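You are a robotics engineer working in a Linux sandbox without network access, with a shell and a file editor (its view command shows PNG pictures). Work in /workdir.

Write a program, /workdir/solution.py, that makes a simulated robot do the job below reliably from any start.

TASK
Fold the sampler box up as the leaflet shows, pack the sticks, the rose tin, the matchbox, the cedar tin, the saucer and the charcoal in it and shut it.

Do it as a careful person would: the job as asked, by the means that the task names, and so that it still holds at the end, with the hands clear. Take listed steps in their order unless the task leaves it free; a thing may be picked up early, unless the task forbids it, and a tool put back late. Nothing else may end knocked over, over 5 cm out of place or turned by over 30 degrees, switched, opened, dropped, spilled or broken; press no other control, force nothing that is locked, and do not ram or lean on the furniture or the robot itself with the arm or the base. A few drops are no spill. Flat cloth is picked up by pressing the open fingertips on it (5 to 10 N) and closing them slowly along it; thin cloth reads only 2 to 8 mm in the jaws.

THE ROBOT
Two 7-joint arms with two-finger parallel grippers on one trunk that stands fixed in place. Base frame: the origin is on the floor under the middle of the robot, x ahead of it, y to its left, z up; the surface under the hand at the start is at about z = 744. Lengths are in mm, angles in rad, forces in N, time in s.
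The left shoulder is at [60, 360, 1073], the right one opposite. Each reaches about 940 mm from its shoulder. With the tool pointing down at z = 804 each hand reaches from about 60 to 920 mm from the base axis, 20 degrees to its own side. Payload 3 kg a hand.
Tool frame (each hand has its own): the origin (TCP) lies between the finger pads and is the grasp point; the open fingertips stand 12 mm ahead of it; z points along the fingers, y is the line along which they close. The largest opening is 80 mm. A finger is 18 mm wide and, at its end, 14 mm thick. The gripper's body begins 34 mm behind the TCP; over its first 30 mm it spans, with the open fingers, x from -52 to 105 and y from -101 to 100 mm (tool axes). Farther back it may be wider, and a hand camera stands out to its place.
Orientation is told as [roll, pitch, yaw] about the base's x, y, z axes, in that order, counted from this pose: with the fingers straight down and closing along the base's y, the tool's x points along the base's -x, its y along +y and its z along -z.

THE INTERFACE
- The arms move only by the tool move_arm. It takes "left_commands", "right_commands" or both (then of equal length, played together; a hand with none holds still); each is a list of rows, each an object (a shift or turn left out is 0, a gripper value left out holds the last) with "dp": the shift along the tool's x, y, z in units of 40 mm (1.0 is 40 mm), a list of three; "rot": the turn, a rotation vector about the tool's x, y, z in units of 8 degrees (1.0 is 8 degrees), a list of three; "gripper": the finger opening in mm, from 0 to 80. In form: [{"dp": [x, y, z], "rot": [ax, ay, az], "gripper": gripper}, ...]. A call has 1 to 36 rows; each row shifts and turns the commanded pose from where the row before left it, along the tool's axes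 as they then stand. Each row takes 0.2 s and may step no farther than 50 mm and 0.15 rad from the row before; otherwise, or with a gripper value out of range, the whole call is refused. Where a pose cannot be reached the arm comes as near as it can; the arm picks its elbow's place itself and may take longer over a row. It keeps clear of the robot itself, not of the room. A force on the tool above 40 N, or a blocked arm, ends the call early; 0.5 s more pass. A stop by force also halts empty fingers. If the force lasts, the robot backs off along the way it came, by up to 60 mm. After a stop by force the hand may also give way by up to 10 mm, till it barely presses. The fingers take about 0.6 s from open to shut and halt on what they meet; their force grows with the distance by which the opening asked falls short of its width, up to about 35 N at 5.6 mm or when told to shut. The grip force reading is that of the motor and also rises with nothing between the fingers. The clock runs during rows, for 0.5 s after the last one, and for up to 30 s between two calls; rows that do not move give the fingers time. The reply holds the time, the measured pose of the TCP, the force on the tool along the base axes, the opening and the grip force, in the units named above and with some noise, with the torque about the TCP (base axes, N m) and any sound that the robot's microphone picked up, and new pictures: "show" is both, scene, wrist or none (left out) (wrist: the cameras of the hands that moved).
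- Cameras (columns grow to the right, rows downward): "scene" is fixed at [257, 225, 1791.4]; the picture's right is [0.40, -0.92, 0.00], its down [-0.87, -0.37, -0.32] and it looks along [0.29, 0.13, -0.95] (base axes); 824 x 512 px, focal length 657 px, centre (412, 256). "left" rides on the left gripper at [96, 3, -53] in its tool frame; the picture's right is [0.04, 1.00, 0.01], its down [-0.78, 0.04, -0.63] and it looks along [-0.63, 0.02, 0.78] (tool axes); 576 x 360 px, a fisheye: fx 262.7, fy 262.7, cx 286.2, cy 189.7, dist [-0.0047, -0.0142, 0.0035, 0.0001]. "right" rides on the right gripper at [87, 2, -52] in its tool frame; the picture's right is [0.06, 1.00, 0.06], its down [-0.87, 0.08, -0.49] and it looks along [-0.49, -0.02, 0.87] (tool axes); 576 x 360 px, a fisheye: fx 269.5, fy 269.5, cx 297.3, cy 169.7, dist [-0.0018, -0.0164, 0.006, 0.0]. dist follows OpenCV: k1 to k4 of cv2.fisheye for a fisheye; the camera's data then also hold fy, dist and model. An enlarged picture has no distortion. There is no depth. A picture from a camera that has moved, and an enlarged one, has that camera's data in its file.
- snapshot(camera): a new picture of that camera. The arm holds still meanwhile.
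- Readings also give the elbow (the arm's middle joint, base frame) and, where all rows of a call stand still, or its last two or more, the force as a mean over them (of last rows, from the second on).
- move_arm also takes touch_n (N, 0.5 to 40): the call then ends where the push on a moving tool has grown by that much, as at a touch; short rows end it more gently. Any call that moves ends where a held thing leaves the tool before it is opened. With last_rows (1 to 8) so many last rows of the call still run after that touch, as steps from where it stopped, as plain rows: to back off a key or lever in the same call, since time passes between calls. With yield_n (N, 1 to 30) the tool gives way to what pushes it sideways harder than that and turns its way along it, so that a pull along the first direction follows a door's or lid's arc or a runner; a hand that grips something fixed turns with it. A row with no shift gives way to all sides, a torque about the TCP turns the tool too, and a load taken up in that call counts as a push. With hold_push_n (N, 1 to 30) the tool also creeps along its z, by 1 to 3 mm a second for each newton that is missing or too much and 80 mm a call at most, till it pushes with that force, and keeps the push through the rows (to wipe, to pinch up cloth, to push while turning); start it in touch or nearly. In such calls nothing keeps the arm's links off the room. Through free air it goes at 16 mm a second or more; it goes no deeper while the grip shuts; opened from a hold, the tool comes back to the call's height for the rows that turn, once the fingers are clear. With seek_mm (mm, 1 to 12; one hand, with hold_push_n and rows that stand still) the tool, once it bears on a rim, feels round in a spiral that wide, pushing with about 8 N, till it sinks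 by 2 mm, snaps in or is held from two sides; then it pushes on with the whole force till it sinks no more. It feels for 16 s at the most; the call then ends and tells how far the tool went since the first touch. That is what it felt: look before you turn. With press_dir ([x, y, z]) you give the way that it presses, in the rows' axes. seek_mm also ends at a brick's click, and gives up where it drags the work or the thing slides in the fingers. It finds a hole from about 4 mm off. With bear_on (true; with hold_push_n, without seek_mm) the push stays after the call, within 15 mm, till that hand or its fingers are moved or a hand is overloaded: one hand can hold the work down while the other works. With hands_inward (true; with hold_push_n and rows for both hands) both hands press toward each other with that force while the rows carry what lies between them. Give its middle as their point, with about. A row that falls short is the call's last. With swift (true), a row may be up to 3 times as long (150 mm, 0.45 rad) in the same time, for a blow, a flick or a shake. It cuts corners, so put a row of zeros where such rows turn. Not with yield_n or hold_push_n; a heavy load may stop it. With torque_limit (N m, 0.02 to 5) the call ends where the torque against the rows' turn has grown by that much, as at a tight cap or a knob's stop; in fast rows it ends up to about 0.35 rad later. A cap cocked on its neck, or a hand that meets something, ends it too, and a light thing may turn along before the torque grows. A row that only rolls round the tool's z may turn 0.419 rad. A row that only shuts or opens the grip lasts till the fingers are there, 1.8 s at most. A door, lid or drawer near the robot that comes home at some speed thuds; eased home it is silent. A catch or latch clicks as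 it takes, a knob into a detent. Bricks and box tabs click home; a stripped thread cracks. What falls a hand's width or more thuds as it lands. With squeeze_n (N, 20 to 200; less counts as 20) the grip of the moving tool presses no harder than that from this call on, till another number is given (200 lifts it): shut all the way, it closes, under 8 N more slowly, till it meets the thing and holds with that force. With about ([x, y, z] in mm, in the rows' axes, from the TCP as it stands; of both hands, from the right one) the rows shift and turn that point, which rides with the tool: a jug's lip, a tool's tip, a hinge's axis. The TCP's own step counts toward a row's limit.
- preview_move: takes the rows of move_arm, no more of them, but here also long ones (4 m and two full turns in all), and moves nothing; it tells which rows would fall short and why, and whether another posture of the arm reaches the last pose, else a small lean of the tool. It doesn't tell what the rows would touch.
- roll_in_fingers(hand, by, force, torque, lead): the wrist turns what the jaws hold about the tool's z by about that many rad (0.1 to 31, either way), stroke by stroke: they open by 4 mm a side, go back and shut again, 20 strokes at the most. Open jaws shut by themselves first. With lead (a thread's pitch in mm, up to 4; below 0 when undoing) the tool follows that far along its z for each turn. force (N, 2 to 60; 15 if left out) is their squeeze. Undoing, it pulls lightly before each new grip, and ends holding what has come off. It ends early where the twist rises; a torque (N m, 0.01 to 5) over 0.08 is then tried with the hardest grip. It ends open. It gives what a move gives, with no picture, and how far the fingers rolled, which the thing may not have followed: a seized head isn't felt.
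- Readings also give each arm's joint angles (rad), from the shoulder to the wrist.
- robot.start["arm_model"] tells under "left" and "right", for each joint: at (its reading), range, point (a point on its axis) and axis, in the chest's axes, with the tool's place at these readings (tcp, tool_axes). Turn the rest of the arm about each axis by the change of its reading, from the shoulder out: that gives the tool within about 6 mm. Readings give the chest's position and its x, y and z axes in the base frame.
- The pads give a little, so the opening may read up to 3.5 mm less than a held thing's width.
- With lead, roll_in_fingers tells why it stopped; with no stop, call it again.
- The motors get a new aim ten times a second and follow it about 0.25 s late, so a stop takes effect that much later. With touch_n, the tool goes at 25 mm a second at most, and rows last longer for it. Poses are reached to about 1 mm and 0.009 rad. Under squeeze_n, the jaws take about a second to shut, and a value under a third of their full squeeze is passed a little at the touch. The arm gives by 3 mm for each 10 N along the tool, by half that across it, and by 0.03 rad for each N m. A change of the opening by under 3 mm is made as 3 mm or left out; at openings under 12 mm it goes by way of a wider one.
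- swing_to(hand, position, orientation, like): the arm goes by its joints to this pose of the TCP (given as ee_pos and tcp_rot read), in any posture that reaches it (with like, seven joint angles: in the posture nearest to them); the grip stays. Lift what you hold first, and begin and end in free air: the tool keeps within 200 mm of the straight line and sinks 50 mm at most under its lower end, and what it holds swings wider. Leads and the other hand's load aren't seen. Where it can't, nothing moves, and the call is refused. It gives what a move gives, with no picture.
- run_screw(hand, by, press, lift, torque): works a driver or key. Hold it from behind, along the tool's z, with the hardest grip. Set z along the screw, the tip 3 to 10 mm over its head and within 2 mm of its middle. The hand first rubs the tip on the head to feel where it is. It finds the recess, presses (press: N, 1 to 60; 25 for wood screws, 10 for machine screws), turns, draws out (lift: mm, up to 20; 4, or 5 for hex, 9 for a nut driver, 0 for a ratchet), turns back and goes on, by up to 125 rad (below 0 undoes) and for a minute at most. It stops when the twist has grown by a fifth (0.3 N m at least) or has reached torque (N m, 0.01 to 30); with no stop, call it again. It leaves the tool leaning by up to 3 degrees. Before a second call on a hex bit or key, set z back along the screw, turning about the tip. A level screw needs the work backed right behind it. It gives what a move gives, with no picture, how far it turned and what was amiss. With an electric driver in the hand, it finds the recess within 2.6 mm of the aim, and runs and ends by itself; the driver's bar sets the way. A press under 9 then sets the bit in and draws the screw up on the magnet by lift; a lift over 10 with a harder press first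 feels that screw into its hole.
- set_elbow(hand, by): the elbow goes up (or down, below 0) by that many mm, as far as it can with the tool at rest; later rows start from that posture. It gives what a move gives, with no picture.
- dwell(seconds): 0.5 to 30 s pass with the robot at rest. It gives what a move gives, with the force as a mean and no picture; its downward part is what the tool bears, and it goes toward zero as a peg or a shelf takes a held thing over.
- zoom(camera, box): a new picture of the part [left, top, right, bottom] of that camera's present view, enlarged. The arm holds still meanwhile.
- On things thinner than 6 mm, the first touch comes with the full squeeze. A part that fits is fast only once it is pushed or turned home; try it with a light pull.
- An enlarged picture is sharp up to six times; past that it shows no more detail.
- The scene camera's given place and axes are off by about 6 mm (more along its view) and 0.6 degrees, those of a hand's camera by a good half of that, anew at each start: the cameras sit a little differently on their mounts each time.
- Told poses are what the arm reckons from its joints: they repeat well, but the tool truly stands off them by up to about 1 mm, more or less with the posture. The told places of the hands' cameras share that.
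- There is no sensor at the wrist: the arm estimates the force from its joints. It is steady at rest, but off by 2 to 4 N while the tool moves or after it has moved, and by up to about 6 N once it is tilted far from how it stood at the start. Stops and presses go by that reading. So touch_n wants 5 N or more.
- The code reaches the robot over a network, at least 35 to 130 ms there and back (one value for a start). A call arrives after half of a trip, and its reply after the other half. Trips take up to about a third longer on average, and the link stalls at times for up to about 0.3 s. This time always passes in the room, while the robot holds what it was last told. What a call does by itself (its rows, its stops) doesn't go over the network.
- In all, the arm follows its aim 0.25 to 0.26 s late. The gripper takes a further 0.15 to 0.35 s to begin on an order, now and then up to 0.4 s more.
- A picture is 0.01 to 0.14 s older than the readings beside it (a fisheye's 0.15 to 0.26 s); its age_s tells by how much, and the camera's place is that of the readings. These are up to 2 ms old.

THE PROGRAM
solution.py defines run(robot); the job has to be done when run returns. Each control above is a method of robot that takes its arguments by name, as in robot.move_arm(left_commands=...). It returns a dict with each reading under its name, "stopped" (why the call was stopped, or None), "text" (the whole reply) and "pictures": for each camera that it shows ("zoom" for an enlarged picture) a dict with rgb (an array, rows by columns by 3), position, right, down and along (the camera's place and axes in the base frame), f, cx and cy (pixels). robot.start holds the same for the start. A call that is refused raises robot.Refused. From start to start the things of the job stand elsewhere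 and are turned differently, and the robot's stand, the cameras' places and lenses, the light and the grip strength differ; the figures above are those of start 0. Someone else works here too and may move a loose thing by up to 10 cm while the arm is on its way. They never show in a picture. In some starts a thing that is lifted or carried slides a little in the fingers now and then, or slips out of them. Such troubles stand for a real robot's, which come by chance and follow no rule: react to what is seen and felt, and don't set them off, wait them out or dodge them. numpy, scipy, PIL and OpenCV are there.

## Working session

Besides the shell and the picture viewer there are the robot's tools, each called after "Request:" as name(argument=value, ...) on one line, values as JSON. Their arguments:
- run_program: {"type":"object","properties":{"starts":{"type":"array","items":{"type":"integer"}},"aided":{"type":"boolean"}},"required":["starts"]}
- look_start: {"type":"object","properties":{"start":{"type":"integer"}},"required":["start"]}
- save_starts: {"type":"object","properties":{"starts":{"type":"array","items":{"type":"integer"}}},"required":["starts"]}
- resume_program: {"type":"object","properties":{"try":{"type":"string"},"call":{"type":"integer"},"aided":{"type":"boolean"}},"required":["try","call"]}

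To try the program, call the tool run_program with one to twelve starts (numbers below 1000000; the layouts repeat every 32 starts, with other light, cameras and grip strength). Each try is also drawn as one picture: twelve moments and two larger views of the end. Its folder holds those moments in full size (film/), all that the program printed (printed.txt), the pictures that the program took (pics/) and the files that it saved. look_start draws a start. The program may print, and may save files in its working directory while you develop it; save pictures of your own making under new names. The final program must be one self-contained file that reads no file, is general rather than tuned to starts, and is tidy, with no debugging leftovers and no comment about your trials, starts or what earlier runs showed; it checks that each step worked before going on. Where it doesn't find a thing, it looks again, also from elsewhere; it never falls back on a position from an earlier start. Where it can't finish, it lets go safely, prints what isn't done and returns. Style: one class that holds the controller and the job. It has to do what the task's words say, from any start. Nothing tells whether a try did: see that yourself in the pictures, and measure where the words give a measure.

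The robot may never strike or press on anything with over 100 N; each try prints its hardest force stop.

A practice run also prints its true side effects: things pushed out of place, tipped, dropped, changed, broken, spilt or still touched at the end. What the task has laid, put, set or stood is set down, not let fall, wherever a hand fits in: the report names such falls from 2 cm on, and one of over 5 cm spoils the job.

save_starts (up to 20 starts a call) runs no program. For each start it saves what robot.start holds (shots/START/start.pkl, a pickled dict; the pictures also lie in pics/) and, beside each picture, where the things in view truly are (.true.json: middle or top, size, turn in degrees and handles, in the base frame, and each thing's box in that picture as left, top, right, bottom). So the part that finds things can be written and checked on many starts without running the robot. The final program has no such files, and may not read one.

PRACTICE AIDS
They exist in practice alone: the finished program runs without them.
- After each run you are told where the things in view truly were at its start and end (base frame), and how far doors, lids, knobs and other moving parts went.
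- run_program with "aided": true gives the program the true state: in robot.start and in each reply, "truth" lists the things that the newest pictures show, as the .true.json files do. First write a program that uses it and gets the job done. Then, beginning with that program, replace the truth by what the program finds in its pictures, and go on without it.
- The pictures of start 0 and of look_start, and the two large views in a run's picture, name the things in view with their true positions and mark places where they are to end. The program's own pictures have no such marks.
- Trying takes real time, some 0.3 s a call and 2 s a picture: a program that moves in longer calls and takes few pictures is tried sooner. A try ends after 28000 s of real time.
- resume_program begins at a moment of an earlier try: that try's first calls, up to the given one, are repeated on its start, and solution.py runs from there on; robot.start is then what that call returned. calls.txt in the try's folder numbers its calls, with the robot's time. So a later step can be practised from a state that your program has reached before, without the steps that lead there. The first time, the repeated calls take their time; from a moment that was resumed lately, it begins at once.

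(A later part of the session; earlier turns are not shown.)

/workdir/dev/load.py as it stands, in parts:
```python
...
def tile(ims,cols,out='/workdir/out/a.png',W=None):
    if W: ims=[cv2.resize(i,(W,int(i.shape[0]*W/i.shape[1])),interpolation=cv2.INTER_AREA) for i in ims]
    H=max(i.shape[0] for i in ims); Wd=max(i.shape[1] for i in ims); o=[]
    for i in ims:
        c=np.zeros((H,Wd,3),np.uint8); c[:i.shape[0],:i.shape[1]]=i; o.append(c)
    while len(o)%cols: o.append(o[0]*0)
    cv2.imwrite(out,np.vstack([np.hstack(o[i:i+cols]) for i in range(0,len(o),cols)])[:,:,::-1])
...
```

Request:
run_program(starts=[513,514,516,518,521,524,526,529,531,535,539,542])

```text
start 513: the program ran to its end; ended at 720 s after 477 calls; force stops 0; side effects: none; picture: runs/127_start513/film.png
truly, at the start (base frame, mm): sampler box middle [647.0, -2.0, 736.0], turned 7.0 degrees; sticks middle [604.0, -395.0, 744.0], turned -86.0 degrees; sampler box inside top [647.0, 0.0, 737.0], turned 7.0 degrees; rose tin middle [692.0, -256.0, 745.0], turned -1.0 degrees; matchbox middle [768.0, -254.0, 742.0], turned 21.0 degrees; cedar tin middle [909.0, -230.0, 745.0], turned -18.0 degrees; saucer middle [818.0, -310.0, 743.0], turned 98.0 degrees; charcoal middle [626.0, -246.0, 744.0], turned 111.0 degrees; sampler box back wall middle [634.0, 109.0, 736.0], turned to -0.0 degrees (shut 90.0, open 0.0); sampler box right back ear middle [744.0, 121.0, 736.0], turned to 0.0 degrees (shut 90.0, open 0.0); sampler box lid middle [622.0, 214.0, 736.0], turned to 0.0 degrees (shut 90.0, open 0.0); sampler box right lid wing middle [721.0, 229.0, 736.0], turned to 0.0 degrees (shut 90.0, open 0.0); sampler box right side middle [758.0, 11.0, 736.0], turned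 to 0.0 degrees (shut 90.0, open 0.0); sampler box left back ear middle [524.0, 95.0, 736.0], turned to 0.0 degrees (shut 90.0, open 0.0); box leaflet middle [920.0, 82.0, 867.0], turned -86.0 degrees; sampler box left lid wing middle [521.0, 205.0, 736.0], turned to 0.0 degrees (shut 90.0, open 0.0)
truly, at the end (base frame, mm): sampler box middle [600.0, -9.0, 736.0], turned 5.0 degrees; sampler box left front ear middle [550.0, -97.0, 761.0], turned to 89.6 degrees (shut 90.0, open 0.0); yellow leaf bowl middle [626.0, 556.0, 749.0], turned -70.0 degrees; sampler box wall top middle [607.0, -92.0, 785.0], turned to 87.7 degrees (shut 90.0, open 0.0); sampler box front wall middle [607.0, -95.0, 761.0], turned to 89.4 degrees (shut 90.0, open 0.0); sampler box inner wall middle [607.0, -88.0, 761.0], turned to 91.5 degrees (shut 90.0, open 0.0); sampler box left side middle [514.0, -16.0, 761.0], turned to 89.6 degrees (shut 90.0, open 0.0); sampler box left lid wing middle [519.0, -11.0, 762.0], turned to 93.0 degrees (shut 90.0, open 0.0); sampler box lid middle [600.0, -2.0, 782.0], turned to 94.7 degrees (shut 90.0, open 0.0); pink leaf bowl middle [711.0, 564.0, 749.0], turned -120.0 degrees; sampler box left back ear middle [534.0, 69.0, 761.0], turned to 89.6 degrees (shut 90.0, open 0.0); sampler box right side middle [687.0, -2.0, 761.0], turned to 89.6 degrees (shut 90.0, open 0.0)
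truly, parts that move: sampler box back wall turns from 90 (shut) to 0 (open) degrees: -0 at the start, -2.4 to 90.5 on the way, 87.6 at the end; sampler box right back ear turns from 90 (shut) to 0 (open) degrees: 0 at the start, -0.1 to 90.1 on the way, 89.6 at the end; sampler box lid turns from 90 (shut) to 0 (open) degrees: 0 at the start, 0 to 94.7 on the way, 94.7 at the end; sampler box right lid wing turns from 90 (shut) to 0 (open) degrees: 0 at the start, 0 to 172 on the way, 92.7 at the end; sampler box right side turns from 90 (shut) to 0 (open) degrees: 0 at the start, 0 to 132.9 on the way, 89.6 at the end; sampler box left back ear turns from 90 (shut) to 0 (open) degrees: 0 at the start, 0 to 91.1 on the way, 89.6 at the end; sampler box left lid wing turns from 90 (shut) to 0 (open) degrees: 0 at the start, 0 to 172 on the way, 93 at the end; sampler box lid flap turns from 90 (shut) to 0 (open) degrees: 0 at the start, -0.2 to 107.8 on the way, 85 at the end

start 514: the program ran to its end; ended at 714 s after 473 calls; force stops 0; side effects: none; picture: runs/127_start514/film.png
truly, at the start (base frame, mm): sampler box middle [520.0, 186.0, 746.0], turned 21.0 degrees; sticks middle [556.0, -248.0, 755.0], turned -20.0 degrees; sampler box inside top [519.0, 188.0, 748.0], turned 21.0 degrees; rose tin middle [721.0, -146.0, 756.0], turned -108.0 degrees; matchbox middle [620.0, -157.0, 753.0], turned -21.0 degrees; cedar tin middle [486.0, -88.0, 756.0], turned -165.0 degrees; saucer middle [544.0, -349.0, 753.0], turned 128.0 degrees; charcoal middle [857.0, -138.0, 755.0], turned 110.0 degrees; sampler box front wall middle [560.0, 82.0, 746.0], turned to -0.0 degrees (shut 90.0, open 0.0); sampler box wall top middle [570.0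, 56.0, 746.0], turned to -0.0 degrees (shut 90.0, open 0.0); sampler box inner wall middle [580.0, 31.0, 746.0], turned to -0.0 degrees (shut 90.0, open 0.0); sampler box left front ear middle [457.0, 41.0, 746.0], turned to -0.0 degrees (shut 90.0, open 0.0); sampler box left side middle [416.0, 146.0, 746.0], turned to 0.0 degrees (shut 90.0, open 0.0); sampler box right front ear middle [664.0, 121.0, 746.0], turned to -0.0 degrees (shut 90.0, open 0.0); sampler box right side middle [624.0, 226.0, 746.0], turned to 0.0 degrees (shut 90.0, open 0.0); box leaflet middle [796.0, 183.0, 878.0], turned -82.0 degrees
truly, at the end (base frame, mm): sampler box middle [551.0, 110.0, 746.0], turned 7.0 degrees; sticks middle [532.0, 171.0, 758.0], turned 8.0 degrees; sampler box inside top [551.0, 112.0, 748.0], turned 7.0 degrees; rose tin middle [531.0, 62.0, 759.0], turned -120.0 degrees; matchbox middle [544.0, 127.0, 756.0], turned -83.0 degrees; cedar tin middle [594.0, 140.0, 759.0], turned -96.0 degrees; saucer middle [628.0, -311.0, 753.0], turned 127.0 degrees; charcoal middle [857.0, -138.0, 755.0], turned 110.0 degrees; sampler box left lid wing middle [443.0, 316.0, 773.0], turned to 93.8 degrees (shut 90.0, open 0.0); sampler box lid flap middle [511.0, 415.0, 778.0], turned to 55.5 degrees (shut 90.0, open 0.0); sampler box right lid wing middle [602.0, 337.0, 773.0], turned to 94.5 degrees (shut 90.0, open 0.0); sampler box lid middle [523.0, 325.0, 754.0], turned to 3.8 degrees (shut 90.0, open 0.0); sampler box left back ear middle [481.0, 184.0, 771.0], turned to 91.3 degrees (shut 90.0, open 0.0); sampler box back wall middle [536.0, 220.0, 747.0], turned to 0.9 degrees (shut 90.0, open 0.0); sampler box right back ear middle [599.0, 200.0, 771.0], turned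 to 89.9 degrees (shut 90.0, open 0.0); sampler box left side middle [465.0, 99.0, 771.0], turned to 89.2 degrees (shut 90.0, open 0.0)
truly, parts that move: sampler box front wall turns from 90 (shut) to 0 (open) degrees: -0 at the start, -0.1 to 90.9 on the way, 89.4 at the end; sampler box wall top turns from 90 (shut) to 0 (open) degrees: -0 at the start, -0 to 98.8 on the way, 89.1 at the end; sampler box inner wall turns from 90 (shut) to 0 (open) degrees: -0 at the start, -0 to 107.9 on the way, 90.1 at the end; sampler box left front ear turns from 90 (shut) to 0 (open) degrees: -0 at the start, -0 to 108.7 on the way, 89.6 at the end; sampler box left side turns from 90 (shut) to 0 (open) degrees: 0 at the start, 0 to 132.8 on the way, 89.2 at the end; sampler box right front ear turns from 90 (shut) to 0 (open) degrees: -0 at the start, -0 to 96.4 on the way, 89.6 at the end; sampler box right side turns from 90 (shut) to 0 (open) degrees: 0 at the start, 0 to 133.9 on the way, 89.2 at the end; sampler box back wall turns from 90 (shut) to 0 (open) degrees: -0 at the start, -2.4 to 86.8 on the way, 0.9 at the end
pack the rose tin: something slipped out of the fingers
pack the saucer: the saucer is not between the fingers
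pack the saucer: the right elbow would meet the wall
pack the saucer: the right elbow would meet the wall
pack the saucer: the right elbow would meet the wall
pack the saucer: the right elbow would meet the wall
Not done: pack the saucer, pack the charcoal, shut the lid.

start 516: the program ran to its end; ended at 814 s after 562 calls; force stops 0; side effects: none; picture: runs/127_start516/film.png
truly, at the start (base frame, mm): sampler box middle [675.0, 105.0, 747.0], turned 28.0 degrees; sticks middle [693.0, -209.0, 755.0], turned 179.0 degrees; sampler box inside top [674.0, 107.0, 748.0], turned 28.0 degrees; rose tin middle [870.0, -168.0, 756.0], turned -9.0 degrees; matchbox middle [805.0, -341.0, 753.0], turned -177.0 degrees; cedar tin middle [878.0, -246.0, 756.0], turned -91.0 degrees; saucer middle [645.0, -152.0, 754.0], turned 55.0 degrees; charcoal middle [774.0, -133.0, 755.0], turned 77.0 degrees; sampler box left side middle [577.0, 52.0, 747.0], turned to 0.0 degrees (shut 90.0, open 0.0); sampler box back wall middle [622.0, 203.0, 747.0], turned to -0.0 degrees (shut 90.0, open 0.0); sampler box left back ear middle [525.0, 150.0, 747.0], turned to 0.0 degrees (shut 90.0, open 0.0); sampler box front wall middle [728.0, 7.0, 747.0], turned to -0.0 degrees (shut 90.0, open 0.0); sampler box right side middle [773.0, 158.0, 747.0], turned to 0.0 degrees (shut 90.0, open 0.0); sampler box left front ear middle [630.0, -47.0, 747.0], turned to -0.0 degrees (shut 90.0, open 0.0); sampler box right back ear middle [720.0, 255.0, 747.0], turned to 0.0 degrees (shut 90.0, open 0.0); sampler box wall top middle [741.0, -17.0, 747.0], turned to -0.0 degrees (shut 90.0, open 0.0)
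truly, at the end (base frame, mm): sampler box inside top [624.0, 65.0, 748.0], turned 14.0 degrees; sampler box left front ear middle [589.0, -31.0, 772.0], turned to 89.6 degrees (shut 90.0, open 0.0); sampler box wall top middle [645.0, -18.0, 796.0], turned to 88.3 degrees (shut 90.0, open 0.0); sampler box front wall middle [646.0, -21.0, 772.0], turned to 89.4 degrees (shut 90.0, open 0.0); sampler box inner wall middle [644.0, -14.0, 772.0], turned to 90.9 degrees (shut 90.0, open 0.0); sampler box left side middle [541.0, 42.0, 772.0], turned to 89.6 degrees (shut 90.0, open 0.0); sampler box left lid wing middle [545.0, 48.0, 774.0], turned to 93.4 degrees (shut 90.0, open 0.0)
truly, parts that move: sampler box left side turns from 90 (shut) to 0 (open) degrees: 0 at the start, 0 to 132.2 on the way, 89.6 at the end; sampler box back wall turns from 90 (shut) to 0 (open) degrees: -0 at the start, -2.3 to 90.5 on the way, 87.6 at the end; sampler box left back ear turns from 90 (shut) to 0 (open) degrees: 0 at the start, 0 to 91.6 on the way, 89.6 at the end; sampler box front wall turns from 90 (shut) to 0 (open) degrees: -0 at the start, -0 to 90.8 on the way, 89.4 at the end; sampler box right side turns from 90 (shut) to 0 (open) degrees: 0 at the start, 0 to 134.2 on the way, 89.1 at the end; sampler box left front ear turns from 90 (shut) to 0 (open) degrees: -0 at the start, -0 to 107.6 on the way, 89.6 at the end; sampler box right back ear turns from 90 (shut) to 0 (open) degrees: 0 at the start, -0.1 to 90.1 on the way, 89.6 at the end; sampler box wall top turns from 90 (shut) to 0 (open) degrees: -0 at the start, -0 to 98.7 on the way, 88.3 at the end
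raise the near side: the blank does not come to the edge of the table

start 518: the program ran to its end; ended at 708 s after 451 calls; force stops 0; side effects: none; picture: runs/127_start518/film.png
truly, at the start (base frame, mm): sampler box middle [524.0, -10.0, 745.0], turned 2.0 degrees; sticks middle [482.0, -479.0, 753.0], turned -178.0 degrees; sampler box inside top [524.0, -8.0, 746.0], turned 2.0 degrees; rose tin middle [663.0, -419.0, 754.0], turned 162.0 degrees; matchbox middle [527.0, -398.0, 751.0], turned -48.0 degrees; cedar tin middle [364.0, -545.0, 754.0], turned 70.0 degrees; saucer middle [662.0, -510.0, 751.0], turned -17.0 degrees; charcoal middle [461.0, -356.0, 753.0], turned -76.0 degrees; sampler box right side middle [635.0, -6.0, 745.0], turned to 0.0 degrees (shut 90.0, open 0.0); sampler box right front ear middle [639.0, -118.0, 745.0], turned to -0.0 degrees (shut 90.0, open 0.0); box leaflet middle [799.0, -106.0, 876.0], turned -99.0 degrees; sampler box front wall middle [528.0, -121.0, 745.0], turned to -0.0 degrees (shut 90.0, open 0.0); sampler box right back ear middle [631.0, 105.0, 745.0], turned to 0.0 degrees (shut 90.0, open 0.0); sampler box wall top middle [529.0, -149.0, 745.0], turned to -0.0 degrees (shut 90.0, open 0.0); sampler box back wall middle [520.0, 101.0, 745.0], turned to -0.0 degrees (shut 90.0, open 0.0); sampler box inner wall middle [531.0, -177.0, 745.0], turned to -0.0 degrees (shut 90.0, open 0.0)
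truly, at the end (base frame, mm): sampler box middle [465.0, -106.0, 745.0], turned -9.0 degrees; sampler box inside top [466.0, -104.0, 746.0], turned -9.0 degrees; sampler box wall top middle [453.0, -189.0, 794.0], turned to 88.2 degrees (shut 90.0, open 0.0); sampler box front wall middle [452.0, -192.0, 769.0], turned to 89.4 degrees (shut 90.0, open 0.0); sampler box inner wall middle [453.0, -185.0, 770.0], turned to 91.0 degrees (shut 90.0, open 0.0); sampler box lid flap middle [454.0, -180.0, 767.0], turned to 85.0 degrees (shut 90.0, open 0.0); sampler box left front ear middle [396.0, -180.0, 769.0], turned to 89.6 degrees (shut 90.0, open 0.0); sampler box lid middle [466.0, -99.0, 790.0], turned to 94.7 degrees (shut 90.0, open 0.0); green leaf bowl middle [523.0, 410.0, 758.0], turned -118.0 degrees; sampler box right side middle [551.0, -119.0, 769.0], turned to 89.6 degrees (shut 90.0, open 0.0); sampler box left lid wing middle [386.0, -89.0, 771.0], turned to 93.6 degrees (shut 90.0, open 0.0); sampler box left side middle [380.0, -93.0, 769.0], turned to 89.6 degrees (shut 90.0, open 0.0); sampler box back wall middle [478.0, -19.0, 769.0], turned to 87.6 degrees (shut 90.0, open 0.0); yellow leaf bowl middle [615.0, 396.0, 758.0], turned -83.0 degrees; sampler box left back ear middle [419.0, -15.0, 769.0], turned to 89.6 degrees (shut 90.0, open 0.0); blue pond dish middle [674.0, 560.0, 758.0], turned -98.0 degrees
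truly, parts that move: sampler box right side turns from 90 (shut) to 0 (open) degrees: 0 at the start, 0 to 134.4 on the way, 89.6 at the end; sampler box right front ear turns from 90 (shut) to 0 (open) degrees: -0 at the start, -0.2 to 104.3 on the way, 89.6 at the end; sampler box front wall turns from 90 (shut) to 0 (open) degrees: -0 at the start, -0.1 to 91.1 on the way, 89.4 at the end; sampler box right back ear turns from 90 (shut) to 0 (open) degrees: 0 at the start, -0.2 to 90.7 on the way, 89.6 at the end; sampler box wall top turns from 90 (shut) to 0 (open) degrees: -0 at the start, -0.1 to 98.9 on the way, 88.2 at the end; sampler box back wall turns from 90 (shut) to 0 (open) degrees: -0 at the start, -2.5 to 90.5 on the way, 87.6 at the end; sampler box inner wall turns from 90 (shut) to 0 (open) degrees: -0 at the start, -0 to 108.1 on the way, 91 at the end; sampler box left lid wing turns from 90 (shut) to 0 (open) degrees: 0 at the start, 0 to 172 on the way, 93.6 at the end

start 521: the program ran to its end; ended at 722 s after 471 calls; force stops 0; side effects: none; picture: runs/127_start521/film.png
truly, at the start (base frame, mm): sampler box middle [525.0, -27.0, 747.0], turned 8.0 degrees; sticks middle [404.0, -314.0, 755.0], turned 143.0 degrees; sampler box inside top [525.0, -25.0, 748.0], turned 8.0 degrees; rose tin middle [652.0, -306.0, 756.0], turned -127.0 degrees; matchbox middle [519.0, -284.0, 753.0], turned 70.0 degrees; cedar tin middle [501.0, -432.0, 756.0], turned -30.0 degrees; saucer middle [560.0, -361.0, 753.0], turned 144.0 degrees; charcoal middle [610.0, -452.0, 755.0], turned 124.0 degrees; box leaflet middle [784.0, -33.0, 878.0], turned -98.0 degrees; sampler box right side middle [635.0, -12.0, 747.0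], turned to 0.0 degrees (shut 90.0, open 0.0); sampler box right front ear middle [650.0, -124.0, 747.0], turned to -0.0 degrees (shut 90.0, open 0.0); sampler box front wall middle [540.0, -137.0, 747.0], turned to -0.0 degrees (shut 90.0, open 0.0); sampler box right back ear middle [620.0, 98.0, 747.0], turned to 0.0 degrees (shut 90.0, open 0.0); sampler box wall top middle [544.0, -165.0, 747.0], turned to -0.0 degrees (shut 90.0, open 0.0); sampler box back wall middle [510.0, 83.0, 747.0], turned to -0.0 degrees (shut 90.0, open 0.0); sampler box inner wall middle [547.0, -192.0, 747.0], turned to 0.0 degrees (shut 90.0, open 0.0)
truly, at the end (base frame, mm): sampler box middle [458.0, -43.0, 747.0], turned -9.0 degrees; sampler box inside top [458.0, -42.0, 748.0], turned -9.0 degrees; sampler box wall top middle [445.0, -126.0, 796.0], turned to 88.2 degrees (shut 90.0, open 0.0); green leaf bowl middle [514.0, 518.0, 760.0], turned -118.0 degrees; sampler box front wall middle [444.0, -129.0, 771.0], turned to 89.4 degrees (shut 90.0, open 0.0); sampler box inner wall middle [446.0, -122.0, 772.0], turned to 91.0 degrees (shut 90.0, open 0.0); sampler box left front ear middle [388.0, -117.0, 771.0], turned to 89.6 degrees (shut 90.0, open 0.0); yellow leaf bowl middle [606.0, 505.0, 760.0], turned -83.0 degrees; sampler box lid middle [459.0, -36.0, 792.0], turned to 94.7 degrees (shut 90.0, open 0.0); sampler box right side middle [543.0, -56.0, 771.0], turned to 89.6 degrees (shut 90.0, open 0.0); sampler box left side middle [372.0, -30.0, 771.0], turned to 89.6 degrees (shut 90.0, open 0.0); sampler box left lid wing middle [378.0, -26.0, 773.0], turned to 93.6 degrees (shut 90.0, open 0.0); pink leaf bowl middle [691.0, 495.0, 760.0], turned -133.0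 degrees; blue pond dish middle [664.0, 669.0, 759.0], turned -98.0 degrees; sampler box back wall middle [471.0, 43.0, 771.0], turned to 87.6 degrees (shut 90.0, open 0.0); sampler box left back ear middle [412.0, 48.0, 771.0], turned to 89.5 degrees (shut 90.0, open 0.0)
truly, parts that move: sampler box right side turns from 90 (shut) to 0 (open) degrees: 0 at the start, 0 to 134.7 on the way, 89.6 at the end; sampler box right front ear turns from 90 (shut) to 0 (open) degrees: -0 at the start, -0.5 to 102.4 on the way, 89.6 at the end; sampler box front wall turns from 90 (shut) to 0 (open) degrees: -0 at the start, -0 to 91.1 on the way, 89.4 at the end; sampler box right back ear turns from 90 (shut) to 0 (open) degrees: 0 at the start, -0.5 to 90.1 on the way, 89.5 at the end; sampler box wall top turns from 90 (shut) to 0 (open) degrees: -0 at the start, -0 to 98.9 on the way, 88.2 at the end; sampler box back wall turns from 90 (shut) to 0 (open) degrees: -0 at the start, -2.5 to 90.5 on the way, 87.6 at the end; sampler box inner wall turns from 90 (shut) to 0 (open) degrees: 0 at the start, 0 to 108.5 on the way, 91 at the end; sampler box left lid wing turns from 90 (shut) to 0 (open) degrees: 0 at the start, 0 to 172 on the way, 93.6 at the end

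start 524: the program ran to its end; ended at 714 s after 484 calls; force stops 0; side effects: none; picture: runs/127_start524/film.png
truly, at the start (base frame, mm): sampler box middle [597.0, -31.0, 743.0], turned -24.0 degrees; sticks middle [701.0, -515.0, 751.0], turned -52.0 degrees; sampler box inside top [597.0, -29.0, 744.0], turned -24.0 degrees; rose tin middle [655.0, -266.0, 752.0], turned -36.0 degrees; matchbox middle [535.0, -310.0, 749.0], turned 46.0 degrees; cedar tin middle [493.0, -403.0, 752.0], turned 97.0 degrees; saucer middle [565.0, -428.0, 750.0], turned 14.0 degrees; charcoal middle [753.0, -377.0, 751.0], turned 124.0 degrees; sampler box back wall middle [642.0, 71.0, 743.0], turned to -0.0 degrees (shut 90.0, open 0.0); sampler box right side middle [698.0, -76.0, 743.0], turned to 0.0 degrees (shut 90.0, open 0.0); sampler box left side middle [495.0, 14.0, 743.0], turned to 0.0 degrees (shut 90.0, open 0.0); sampler box right back ear middle [743.0, 26.0, 743.0], turned to 0.0 degrees (shut 90.0, open 0.0); sampler box left back ear middle [540.0, 115.0, 743.0], turned to 0.0 degrees (shut 90.0, open 0.0); sampler box front wall middle [552.0, -133.0, 743.0], turned to -0.0 degrees (shut 90.0, open 0.0); sampler box wall top middle [541.0, -158.0, 743.0], turned to -0.0 degrees (shut 90.0, open 0.0); box leaflet middle [863.0, -129.0, 874.0], turned -102.0 degrees
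truly, at the end (base frame, mm): sampler box inside top [533.0, -110.0, 744.0], turned -13.0 degrees; sampler box wall top middle [514.0, -194.0, 792.0], turned to 87.4 degrees (shut 90.0, open 0.0); sampler box left front ear middle [458.0, -181.0, 768.0], turned to 89.6 degrees (shut 90.0, open 0.0); sampler box front wall middle [514.0, -197.0, 767.0], turned to 89.4 degrees (shut 90.0, open 0.0); sampler box inner wall middle [515.0, -190.0, 768.0], turned to 91.7 degrees (shut 90.0, open 0.0); sampler box lid flap middle [516.0, -185.0, 765.0], turned to 85.0 degrees (shut 90.0, open 0.0); sampler box lid middle [534.0, -105.0, 788.0], turned to 94.7 degrees (shut 90.0, open 0.0); sampler box left side middle [448.0, -93.0, 767.0], turned to 89.6 degrees (shut 90.0, open 0.0); sampler box left lid wing middle [454.0, -90.0, 769.0], turned to 91.7 degrees (shut 90.0, open 0.0); sampler box right side middle [617.0, -131.0, 767.0], turned to 89.6 degrees (shut 90.0, open 0.0); green leaf bowl middle [639.0, 442.0, 756.0], turned -122.0 degrees; sampler box left back ear middle [493.0, -18.0, 767.0], turned to 89.6 degrees (shut 90.0, open 0.0); sampler box back wall middle [552.0, -27.0, 767.0], turned to 87.6 degrees (shut 90.0, open 0.0); yellow leaf bowl middle [703.0, 449.0, 756.0], turned -71.0 degrees
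truly, parts that move: sampler box back wall turns from 90 (shut) to 0 (open) degrees: -0 at the start, -2.5 to 90.5 on the way, 87.6 at the end; sampler box right side turns from 90 (shut) to 0 (open) degrees: 0 at the start, 0 to 134.5 on the way, 89.6 at the end; sampler box left side turns from 90 (shut) to 0 (open) degrees: 0 at the start, 0 to 131.9 on the way, 89.6 at the end; sampler box right back ear turns from 90 (shut) to 0 (open) degrees: 0 at the start, -0.4 to 90 on the way, 89.6 at the end; sampler box left back ear turns from 90 (shut) to 0 (open) degrees: 0 at the start, 0 to 90.3 on the way, 89.6 at the end; sampler box front wall turns from 90 (shut) to 0 (open) degrees: -0 at the start, -0 to 90.6 on the way, 89.4 at the end; sampler box wall top turns from 90 (shut) to 0 (open) degrees: -0 at the start, -0.1 to 98.8 on the way, 87.4 at the end; sampler box left lid wing turns from 90 (shut) to 0 (open) degrees: 0 at the start, 0 to 172 on the way, 91.7 at the end

start 526: the program ran to its end; ended at 752 s after 489 calls; force stops 0; side effects: none; picture: runs/127_start526/film.png
truly, at the start (base frame, mm): sampler box middle [650.0, 24.0, 739.0], turned 9.0 degrees; sticks middle [616.0, -324.0, 747.0], turned 104.0 degrees; sampler box inside top [649.0, 25.0, 740.0], turned 9.0 degrees; rose tin middle [762.0, -265.0, 748.0], turned 24.0 degrees; matchbox middle [750.0, -364.0, 745.0], turned 101.0 degrees; cedar tin middle [850.0, -270.0, 748.0], turned 123.0 degrees; saucer middle [553.0, -238.0, 746.0], turned -167.0 degrees; charcoal middle [625.0, -203.0, 747.0], turned -168.0 degrees; sampler box left back ear middle [523.0, 116.0, 739.0], turned to 0.0 degrees (shut 90.0, open 0.0); sampler box left side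 middle [540.0, 6.0, 739.0], turned to 0.0 degrees (shut 90.0, open 0.0); sampler box left lid wing middle [516.0, 226.0, 739.0], turned to 0.0 degrees (shut 90.0, open 0.0); sampler box left front ear middle [557.0, -105.0, 739.0], turned to -0.0 degrees (shut 90.0, open 0.0); sampler box back wall middle [633.0, 133.0, 739.0], turned to -0.0 degrees (shut 90.0, open 0.0); sampler box inner wall middle [675.0, -141.0, 739.0], turned to 0.0 degrees (shut 90.0, open 0.0); sampler box lid middle [616.0, 238.0, 739.0], turned to 0.0 degrees (shut 90.0, open 0.0); sampler box front wall middle [667.0, -86.0, 739.0], turned to -0.0 degrees (shut 90.0, open 0.0)
truly, at the end (base frame, mm): sampler box left front ear middle [518.0, -69.0, 764.0], turned to 89.6 degrees (shut 90.0, open 0.0); sampler box wall top middle [575.0, -67.0, 788.0], turned to 88.1 degrees (shut 90.0, open 0.0); sampler box front wall middle [575.0, -70.0, 764.0], turned to 89.4 degrees (shut 90.0, open 0.0); sampler box inner wall middle [575.0, -63.0, 764.0], turned to 91.1 degrees (shut 90.0, open 0.0); sampler box left side middle [486.0, 13.0, 764.0], turned to 89.6 degrees (shut 90.0, open 0.0); sampler box left lid wing middle [492.0, 18.0, 765.0], turned to 93.7 degrees (shut 90.0, open 0.0); sampler box lid middle [572.0, 24.0, 785.0], turned to 94.7 degrees (shut 90.0, open 0.0); pink leaf bowl middle [717.0, 598.0, 752.0], turned -123.0 degrees; sampler box right side middle [659.0, 19.0, 764.0], turned to 89.6 degrees (shut 90.0, open 0.0)
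truly, parts that move: sampler box left back ear turns from 90 (shut) to 0 (open) degrees: 0 at the start, 0 to 90.8 on the way, 89.6 at the end; sampler box left side turns from 90 (shut) to 0 (open) degrees: 0 at the start, 0 to 133 on the way, 89.6 at the end; sampler box left lid wing turns from 90 (shut) to 0 (open) degrees: 0 at the start, 0 to 172 on the way, 93.7 at the end; sampler box left front ear turns from 90 (shut) to 0 (open) degrees: -0 at the start, -0 to 108.4 on the way, 89.6 at the end; sampler box back wall turns from 90 (shut) to 0 (open) degrees: -0 at the start, -2.5 to 90.5 on the way, 87.6 at the end; sampler box inner wall turns from 90 (shut) to 0 (open) degrees: 0 at the start, 0 to 108.5 on the way, 91.1 at the end; sampler box lid turns from 90 (shut) to 0 (open) degrees: 0 at the start, 0 to 94.7 on the way, 94.7 at the end; sampler box front wall turns from 90 (shut) to 0 (open) degrees: -0 at the start, -0 to 90.6 on the way, 89.4 at the end

start 529: the program ran to its end; ended at 749 s after 496 calls; force stops 0; side effects: none; picture: runs/127_start529/film.png
truly, at the start (base frame, mm): sampler box middle [525.0, 165.0, 734.0], turned 2.0 degrees; sticks middle [629.0, -80.0, 742.0], turned 102.0 degrees; sampler box inside top [525.0, 167.0, 735.0], turned 2.0 degrees; rose tin middle [548.0, -192.0, 743.0], turned -130.0 degrees; matchbox middle [720.0, -342.0, 740.0], turned 138.0 degrees; cedar tin middle [495.0, -147.0, 743.0], turned -102.0 degrees; saucer middle [618.0, -281.0, 741.0], turned -168.0 degrees; charcoal middle [810.0, -222.0, 742.0], turned 111.0 degrees; box leaflet middle [802.0, 138.0, 865.0], turned -86.0 degrees; sampler box right side middle [636.0, 169.0, 734.0], turned to 0.0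 degrees (shut 90.0, open 0.0); sampler box right back ear middle [632.0, 279.0, 734.0], turned to 0.0 degrees (shut 90.0, open 0.0); sampler box right front ear middle [639.0, 56.0, 734.0], turned to -0.0 degrees (shut 90.0, open 0.0); sampler box back wall middle [521.0, 276.0, 734.0], turned to -0.0 degrees (shut 90.0, open 0.0); sampler box front wall middle [528.0, 54.0, 734.0], turned to -0.0 degrees (shut 90.0, open 0.0); sampler box wall top middle [529.0, 26.0, 734.0], turned to -0.0 degrees (shut 90.0, open 0.0); sampler box inner wall middle [530.0, -1.0, 734.0], turned to 0.0 degrees (shut 90.0, open 0.0)
truly, at the end (base frame, mm): sampler box middle [564.0, 54.0, 734.0], turned 6.0 degrees; pink leaf bowl middle [589.0, 635.0, 747.0], turned -119.0 degrees; sampler box left front ear middle [515.0, -35.0, 759.0], turned to 89.6 degrees (shut 90.0, open 0.0); sampler box wall top middle [573.0, -29.0, 783.0], turned to 87.2 degrees (shut 90.0, open 0.0); sampler box front wall middle [573.0, -32.0, 759.0], turned to 89.4 degrees (shut 90.0, open 0.0); sampler box inner wall middle [572.0, -25.0, 759.0], turned to 92.0 degrees (shut 90.0, open 0.0); sampler box left side middle [478.0, 45.0, 759.0], turned to 89.6 degrees (shut 90.0, open 0.0); sampler box left lid wing middle [483.0, 51.0, 761.0], turned to 93.6 degrees (shut 90.0, open 0.0); sampler box lid middle [564.0, 61.0, 780.0], turned to 94.7 degrees (shut 90.0, open 0.0)
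truly, parts that move: sampler box right side turns from 90 (shut) to 0 (open) degrees: 0 at the start, 0 to 133.9 on the way, 89.6 at the end; sampler box right back ear turns from 90 (shut) to 0 (open) degrees: 0 at the start, -0.3 to 90.2 on the way, 89.5 at the end; sampler box right front ear turns from 90 (shut) to 0 (open) degrees: -0 at the start, -0 to 92.6 on the way, 89.6 at the end; sampler box back wall turns from 90 (shut) to 0 (open) degrees: -0 at the start, -2.5 to 90.5 on the way, 87.6 at the end; sampler box front wall turns from 90 (shut) to 0 (open) degrees: -0 at the start, -0.1 to 90.7 on the way, 89.4 at the end; sampler box wall top turns from 90 (shut) to 0 (open) degrees: -0 at the start, -0 to 98.9 on the way, 87.2 at the end; sampler box inner wall turns from 90 (shut) to 0 (open) degrees: 0 at the start, 0 to 108.7 on the way, 92 at the end; sampler box lid turns from 90 (shut) to 0 (open) degrees: 0 at the start, 0 to 94.7 on the way, 94.7 at the end
pack the matchbox: the matchbox is not held by its middle

start 531: the program ran to its end; ended at 801 s after 503 calls; force stops 1, the hardest at 46 N; side effects: none; picture: runs/127_start531/film.png
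truly, at the start (base frame, mm): sampler box middle [532.0, -71.0, 739.0], turned -15.0 degrees; sticks middle [502.0, -562.0, 748.0], turned -30.0 degrees; sampler box inside top [532.0, -69.0, 741.0], turned -15.0 degrees; rose tin middle [621.0, -539.0, 749.0], turned 9.0 degrees; matchbox middle [434.0, -312.0, 746.0], turned 71.0 degrees; cedar tin middle [674.0, -407.0, 749.0], turned 176.0 degrees; saucer middle [564.0, -415.0, 746.0], turned -179.0 degrees; charcoal middle [598.0, -336.0, 748.0], turned -97.0 degrees; sampler box left side middle [424.0, -41.0, 739.0], turned to 0.0 degrees (shut 90.0, open 0.0); sampler box back wall middle [561.0, 37.0, 739.0], turned to -0.0 degrees (shut 90.0, open 0.0); sampler box front wall middle [502.0, -178.0, 739.0], turned to -0.0 degrees (shut 90.0, open 0.0); sampler box left back ear middle [454.0, 66.0, 739.0], turned to 0.0 degrees (shut 90.0, open 0.0); sampler box left front ear middle [395.0, -150.0, 739.0], turned to -0.0 degrees (shut 90.0, open 0.0); sampler box wall top middle [495.0, -205.0, 739.0], turned to -0.0 degrees (shut 90.0, open 0.0); sampler box right side middle [639.0, -100.0, 739.0], turned to 0.0 degrees (shut 90.0, open 0.0); sampler box inner wall middle [488.0, -231.0, 739.0], turned to 0.0 degrees (shut 90.0, open 0.0)
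truly, at the end (base frame, mm): sampler box middle [468.0, -114.0, 739.0], turned -6.0 degrees; sampler box inside top [469.0, -113.0, 741.0], turned -6.0 degrees; sampler box wall top middle [459.0, -197.0, 788.0], turned to 88.6 degrees (shut 90.0, open 0.0); sampler box front wall middle [459.0, -201.0, 764.0], turned to 89.4 degrees (shut 90.0, open 0.0); sampler box inner wall middle [460.0, -194.0, 764.0], turned to 90.6 degrees (shut 90.0, open 0.0); sampler box lid flap middle [460.0, -189.0, 761.0], turned to 84.9 degrees (shut 90.0, open 0.0); sampler box left front ear middle [402.0, -191.0, 764.0], turned to 89.6 degrees (shut 90.0, open 0.0); sampler box lid middle [469.0, -107.0, 785.0], turned to 94.7 degrees (shut 90.0, open 0.0); green leaf bowl middle [504.0, 441.0, 753.0], turned -115.0 degrees; sampler box left lid wing middle [389.0, -101.0, 766.0], turned to 93.3 degrees (shut 90.0, open 0.0); sampler box left side middle [382.0, -105.0, 764.0], turned to 89.6 degrees (shut 90.0, open 0.0); sampler box right side middle [555.0, -124.0, 764.0], turned to 89.6 degrees (shut 90.0, open 0.0); yellow leaf bowl middle [597.0, 433.0, 753.0], turned -80.0 degrees; sampler box back wall middle [478.0, -27.0, 764.0], turned to 87.6 degrees (shut 90.0, open 0.0); sampler box left back ear middle [419.0, -25.0, 764.0], turned to 89.5 degrees (shut 90.0, open 0.0); blue pond dish middle [648.0, 599.0, 752.0], turned -95.0 degrees
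truly, parts that move: sampler box left side turns from 90 (shut) to 0 (open) degrees: 0 at the start, 0 to 133.2 on the way, 89.6 at the end; sampler box back wall turns from 90 (shut) to 0 (open) degrees: -0 at the start, -2.6 to 90.5 on the way, 87.6 at the end; sampler box front wall turns from 90 (shut) to 0 (open) degrees: -0 at the start, -0 to 90.9 on the way, 89.4 at the end; sampler box left back ear turns from 90 (shut) to 0 (open) degrees: 0 at the start, 0 to 90.7 on the way, 89.5 at the end; sampler box left front ear turns from 90 (shut) to 0 (open) degrees: -0 at the start, -0.4 to 108.5 on the way, 89.6 at the end; sampler box wall top turns from 90 (shut) to 0 (open) degrees: -0 at the start, -0 to 98.7 on the way, 88.6 at the end; sampler box right side turns from 90 (shut) to 0 (open) degrees: 0 at the start, 0 to 133.4 on the way, 89.6 at the end; sampler box inner wall turns from 90 (shut) to 0 (open) degrees: 0 at the start, 0 to 107.6 on the way, 90.6 at the end
clear space: the matchbox is not between the fingers
shut the lid: stopped in row 4 (left hand): the force on the tool passed its limit at 46 N (the readings are from after the stop); the commanded pose is now the measured one

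start 535: the program ran to its end; ended at 787 s after 517 calls; force stops 0; side effects: none; picture: runs/127_start535/film.png
truly, at the start (base frame, mm): sampler box middle [512.0, 172.0, 744.0], turned -3.0 degrees; sticks middle [480.0, -187.0, 752.0], turned 79.0 degrees; sampler box inside top [512.0, 174.0, 745.0], turned -3.0 degrees; rose tin middle [576.0, -189.0, 753.0], turned 11.0 degrees; matchbox middle [635.0, -57.0, 750.0], turned 111.0 degrees; cedar tin middle [850.0, -179.0, 753.0], turned 60.0 degrees; saucer middle [753.0, -225.0, 751.0], turned 174.0 degrees; charcoal middle [540.0, -314.0, 752.0], turned -79.0 degrees; box leaflet middle [795.0, 165.0, 875.0], turned -83.0 degrees; sampler box right side middle [623.0, 167.0, 744.0], turned to 0.0 degrees (shut 90.0, open 0.0); sampler box right front ear middle [618.0, 55.0, 744.0], turned to -0.0 degrees (shut 90.0, open 0.0); sampler box right back ear middle [628.0, 278.0, 744.0], turned to 0.0 degrees (shut 90.0, open 0.0); sampler box front wall middle [507.0, 61.0, 744.0], turned to -0.0 degrees (shut 90.0, open 0.0); sampler box wall top middle [506.0, 33.0, 744.0], turned to -0.0 degrees (shut 90.0, open 0.0); sampler box back wall middle [517.0, 283.0, 744.0], turned to -0.0 degrees (shut 90.0, open 0.0); sampler box inner wall middle [505.0, 6.0, 744.0], turned to 0.0 degrees (shut 90.0, open 0.0)
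truly, at the end (base frame, mm): pink leaf bowl middle [573.0, 652.0, 757.0], turned -118.0 degrees; sampler box left front ear middle [536.0, -2.0, 769.0], turned to 89.6 degrees (shut 90.0, open 0.0); sampler box wall top middle [593.0, 4.0, 793.0], turned to 87.4 degrees (shut 90.0, open 0.0); sampler box front wall middle [594.0, 1.0, 769.0], turned to 89.4 degrees (shut 90.0, open 0.0); sampler box inner wall middle [593.0, 8.0, 769.0], turned to 91.8 degrees (shut 90.0, open 0.0); sampler box left side middle [498.0, 77.0, 769.0], turned to 89.6 degrees (shut 90.0, open 0.0); sampler box left lid wing middle [503.0, 83.0, 770.0], turned to 93.6 degrees (shut 90.0, open 0.0)
truly, parts that move: sampler box right side turns from 90 (shut) to 0 (open) degrees: 0 at the start, 0 to 134.6 on the way, 89.6 at the end; sampler box right front ear turns from 90 (shut) to 0 (open) degrees: -0 at the start, -0.5 to 97.2 on the way, 89.6 at the end; sampler box right back ear turns from 90 (shut) to 0 (open) degrees: 0 at the start, -0.5 to 90.2 on the way, 89.6 at the end; sampler box front wall turns from 90 (shut) to 0 (open) degrees: -0 at the start, -0.1 to 90.9 on the way, 89.4 at the end; sampler box wall top turns from 90 (shut) to 0 (open) degrees: -0 at the start, -0 to 98.8 on the way, 87.4 at the end; sampler box back wall turns from 90 (shut) to 0 (open) degrees: -0 at the start, -2.4 to 90.5 on the way, 87.6 at the end; sampler box inner wall turns from 90 (shut) to 0 (open) degrees: 0 at the start, 0 to 108.6 on the way, 91.8 at the end; sampler box lid turns from 90 (shut) to 0 (open) degrees: 0 at the start, 0 to 94.7 on the way, 94.7 at the end
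pack the rose tin: the rose tin is not between the fingers

start 539: the program ran to its end; ended at 726 s after 466 calls; force stops 0; side effects: none; picture: runs/127_start539/film.png
truly, at the start (base frame, mm): sampler box middle [548.0, 6.0, 750.0], turned -9.0 degrees; sticks middle [418.0, -351.0, 759.0], turned -51.0 degrees; sampler box inside top [548.0, 8.0, 752.0], turned -9.0 degrees; rose tin middle [419.0, -203.0, 760.0], turned -127.0 degrees; matchbox middle [684.0, -434.0, 757.0], turned -42.0 degrees; cedar tin middle [715.0, -344.0, 760.0], turned -19.0 degrees; saucer middle [467.0, -449.0, 757.0], turned 1.0 degrees; charcoal middle [583.0, -363.0, 759.0], turned 167.0 degrees; sampler box right side middle [658.0, -10.0, 750.0], turned to 0.0 degrees (shut 90.0, open 0.0); sampler box front wall middle [532.0, -104.0, 750.0], turned to -0.0 degrees (shut 90.0, open 0.0); sampler box right front ear middle [641.0, -121.0, 750.0], turned to -0.0 degrees (shut 90.0, open 0.0); sampler box wall top middle [527.0, -131.0, 750.0], turned to -0.0 degrees (shut 90.0, open 0.0); box leaflet middle [817.0, -56.0, 881.0], turned -99.0 degrees; sampler box inner wall middle [523.0, -159.0, 750.0], turned to 0.0 degrees (shut 90.0, open 0.0); sampler box back wall middle [564.0, 116.0, 750.0], turned to -0.0 degrees (shut 90.0, open 0.0); sampler box left side middle [438.0, 23.0, 750.0], turned to 0.0 degrees (shut 90.0, open 0.0)
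truly, at the end (base frame, mm): sampler box middle [486.0, -61.0, 750.0], turned -9.0 degrees; sampler box inside top [487.0, -59.0, 752.0], turned -9.0 degrees; sampler box wall top middle [473.0, -143.0, 799.0], turned to 87.9 degrees (shut 90.0, open 0.0); sampler box front wall middle [472.0, -146.0, 775.0], turned to 89.4 degrees (shut 90.0, open 0.0); sampler box inner wall middle [473.0, -139.0, 775.0], turned to 91.3 degrees (shut 90.0, open 0.0); sampler box left front ear middle [416.0, -134.0, 775.0], turned to 89.6 degrees (shut 90.0, open 0.0); sampler box lid middle [487.0, -54.0, 796.0], turned to 94.7 degrees (shut 90.0, open 0.0); sampler box left side middle [401.0, -46.0, 775.0], turned to 89.6 degrees (shut 90.0, open 0.0); sampler box left lid wing middle [407.0, -43.0, 777.0], turned to 93.7 degrees (shut 90.0, open 0.0); sampler box right side middle [572.0, -75.0, 775.0], turned to 89.6 degrees (shut 90.0, open 0.0); yellow leaf bowl middle [647.0, 485.0, 763.0], turned -84.0 degrees; sampler box left back ear middle [442.0, 31.0, 775.0], turned to 89.6 degrees (shut 90.0, open 0.0); sampler box back wall middle [501.0, 26.0, 775.0], turned to 87.6 degrees (shut 90.0, open 0.0); blue pond dish middle [708.0, 648.0, 763.0], turned -99.0 degrees; pink leaf bowl middle [732.0, 473.0, 763.0], turned -134.0 degrees
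truly, parts that move: sampler box right side turns from 90 (shut) to 0 (open) degrees: 0 at the start, 0 to 134.3 on the way, 89.6 at the end; sampler box front wall turns from 90 (shut) to 0 (open) degrees: -0 at the start, -0 to 90.9 on the way, 89.4 at the end; sampler box right front ear turns from 90 (shut) to 0 (open) degrees: -0 at the start, -0.1 to 98.3 on the way, 89.6 at the end; sampler box wall top turns from 90 (shut) to 0 (open) degrees: -0 at the start, -0 to 98.9 on the way, 87.9 at the end; sampler box inner wall turns from 90 (shut) to 0 (open) degrees: 0 at the start, 0 to 108.4 on the way, 91.3 at the end; sampler box back wall turns from 90 (shut) to 0 (open) degrees: -0 at the start, -2.5 to 90.5 on the way, 87.6 at the end; sampler box left side turns from 90 (shut) to 0 (open) degrees: 0 at the start, 0 to 132.7 on the way, 89.6 at the end; sampler box left lid wing turns from 90 (shut) to 0 (open) degrees: 0 at the start, 0 to 172 on the way, 93.7 at the end

start 542: the program ran to its end; ended at 659 s after 453 calls; force stops 0; side effects: none; picture: runs/127_start542/film.png
truly, at the start (base frame, mm): sampler box middle [453.0, 62.0, 735.0], turned -5.0 degrees; sticks middle [546.0, -298.0, 744.0], turned -7.0 degrees; sampler box inside top [453.0, 63.0, 737.0], turned -5.0 degrees; rose tin middle [406.0, -373.0, 745.0], turned 23.0 degrees; matchbox middle [746.0, -334.0, 742.0], turned -73.0 degrees; cedar tin middle [416.0, -221.0, 745.0], turned 131.0 degrees; saucer middle [503.0, -418.0, 742.0], turned 24.0 degrees; charcoal middle [581.0, -413.0, 744.0], turned 48.0 degrees; sampler box front wall middle [443.0, -49.0, 735.0], turned to -0.0 degrees (shut 90.0, open 0.0); sampler box wall top middle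 [441.0, -77.0, 735.0], turned to -0.0 degrees (shut 90.0, open 0.0); sampler box right front ear middle [554.0, -60.0, 735.0], turned to -0.0 degrees (shut 90.0, open 0.0); sampler box inner wall middle [439.0, -104.0, 735.0], turned to 0.0 degrees (shut 90.0, open 0.0); sampler box right side middle [563.0, 52.0, 735.0], turned to 0.0 degrees (shut 90.0, open 0.0); sampler box left front ear middle [332.0, -41.0, 735.0], turned to -0.0 degrees (shut 90.0, open 0.0); box leaflet middle [753.0, 8.0, 867.0], turned -96.0 degrees; sampler box left side middle [342.0, 71.0, 735.0], turned to -0.0 degrees (shut 90.0, open 0.0)
truly, at the end (base frame, mm): sampler box middle [471.0, -6.0, 735.0], turned -7.0 degrees; sampler box inside top [471.0, -5.0, 737.0], turned -7.0 degrees; sampler box wall top middle [460.0, -89.0, 785.0], turned to 88.2 degrees (shut 90.0, open 0.0); sampler box front wall middle [460.0, -92.0, 760.0], turned to 89.4 degrees (shut 90.0, open 0.0); sampler box inner wall middle [460.0, -85.0, 760.0], turned to 91.0 degrees (shut 90.0, open 0.0); sampler box left front ear middle [403.0, -82.0, 760.0], turned to 89.6 degrees (shut 90.0, open 0.0); pink leaf bowl middle [648.0, 519.0, 748.0], turned -132.0 degrees; sampler box lid middle [472.0, 1.0, 781.0], turned to 94.7 degrees (shut 90.0, open 0.0); sampler box right side middle [557.0, -17.0, 760.0], turned to 89.6 degrees (shut 90.0, open 0.0); sampler box left side middle [385.0, 5.0, 760.0], turned to 89.6 degrees (shut 90.0, open 0.0); sampler box left lid wing middle [391.0, 9.0, 762.0], turned to 93.7 degrees (shut 90.0, open 0.0); sampler box back wall middle [482.0, 81.0, 760.0], turned to 87.6 degrees (shut 90.0, open 0.0); sampler box left back ear middle [423.0, 84.0, 760.0], turned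 to 89.5 degrees (shut 90.0, open 0.0)
truly, parts that move: sampler box front wall turns from 90 (shut) to 0 (open) degrees: -0 at the start, -0 to 90.6 on the way, 89.4 at the end; sampler box wall top turns from 90 (shut) to 0 (open) degrees: -0 at the start, -0 to 99 on the way, 88.2 at the end; sampler box right front ear turns from 90 (shut) to 0 (open) degrees: -0 at the start, -0.1 to 91.1 on the way, 89.6 at the end; sampler box inner wall turns from 90 (shut) to 0 (open) degrees: 0 at the start, 0 to 108.9 on the way, 91 at the end; sampler box right side turns from 90 (shut) to 0 (open) degrees: 0 at the start, 0 to 134.3 on the way, 89.6 at the end; sampler box left front ear turns from 90 (shut) to 0 (open) degrees: -0 at the start, -0 to 108.7 on the way, 89.6 at the end; sampler box left side turns from 90 (shut) to 0 (open) degrees: -0 at the start, -0 to 132.3 on the way, 89.6 at the end; sampler box lid turns from 90 (shut) to 0 (open) degrees: 0 at the start, -0.3 to 94.7 on the way, 94.7 at the end
```

```bash
cd /workdir; cp solution.py /tmp/solution_127.py; dev/py <<'EOF'
from load import *
ims=[]
for d in sorted(glob.glob('/workdir/runs/127_start*')):
    im=cv2.imread(d+'/film.png')[:,:,::-1]; a=cv2.resize(im[400:600,960:1280],None,fx=1.4,fy=1.4,interpolation=cv2.INTER_CUBIC).copy(); cv2.putText(a,d[-3:],(380,24),0,.8,(255,255,0),2); ims.append(a)
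tile(ims,3,'/workdir/out/ends127.png')
EOF
tail -32 runs/127_start514/calls.txt | tr '\n' ';'; ls runs/127_start514/pics | tail -6
```

```text
442 675.9 s move_arm;443 679.9 s move_arm;444 681.5 s move_arm;445 683.1 s dwell;446 684.9 s move_arm;447 685.9 s move_arm;448 688.0 s swing_to;449 689.2 s move_arm;450 690.1 s set_elbow;451 691.0 s set_elbow;452 691.9 s set_elbow;453 692.8 s set_elbow;454 694.4 s dwell;455 695.3 s set_elbow;456 696.2 s set_elbow;457 697.1 s set_elbow;458 698.0 s set_elbow;459 699.5 s dwell;460 700.5 s set_elbow;461 701.3 s set_elbow;462 702.2 s set_elbow;463 703.1 s set_elbow;464 704.7 s dwell;465 705.6 s set_elbow;466 706.5 s set_elbow;467 707.4 s set_elbow;468 708.3 s set_elbow;469 709.9 s dwell;470 710.8 s set_elbow;471 711.7 s set_elbow;472 712.6 s set_elbow;473 713.5 s set_elbow;482_right.json
482_right.png
483_right.json
483_right.png
488_right.json
488_right.png
```

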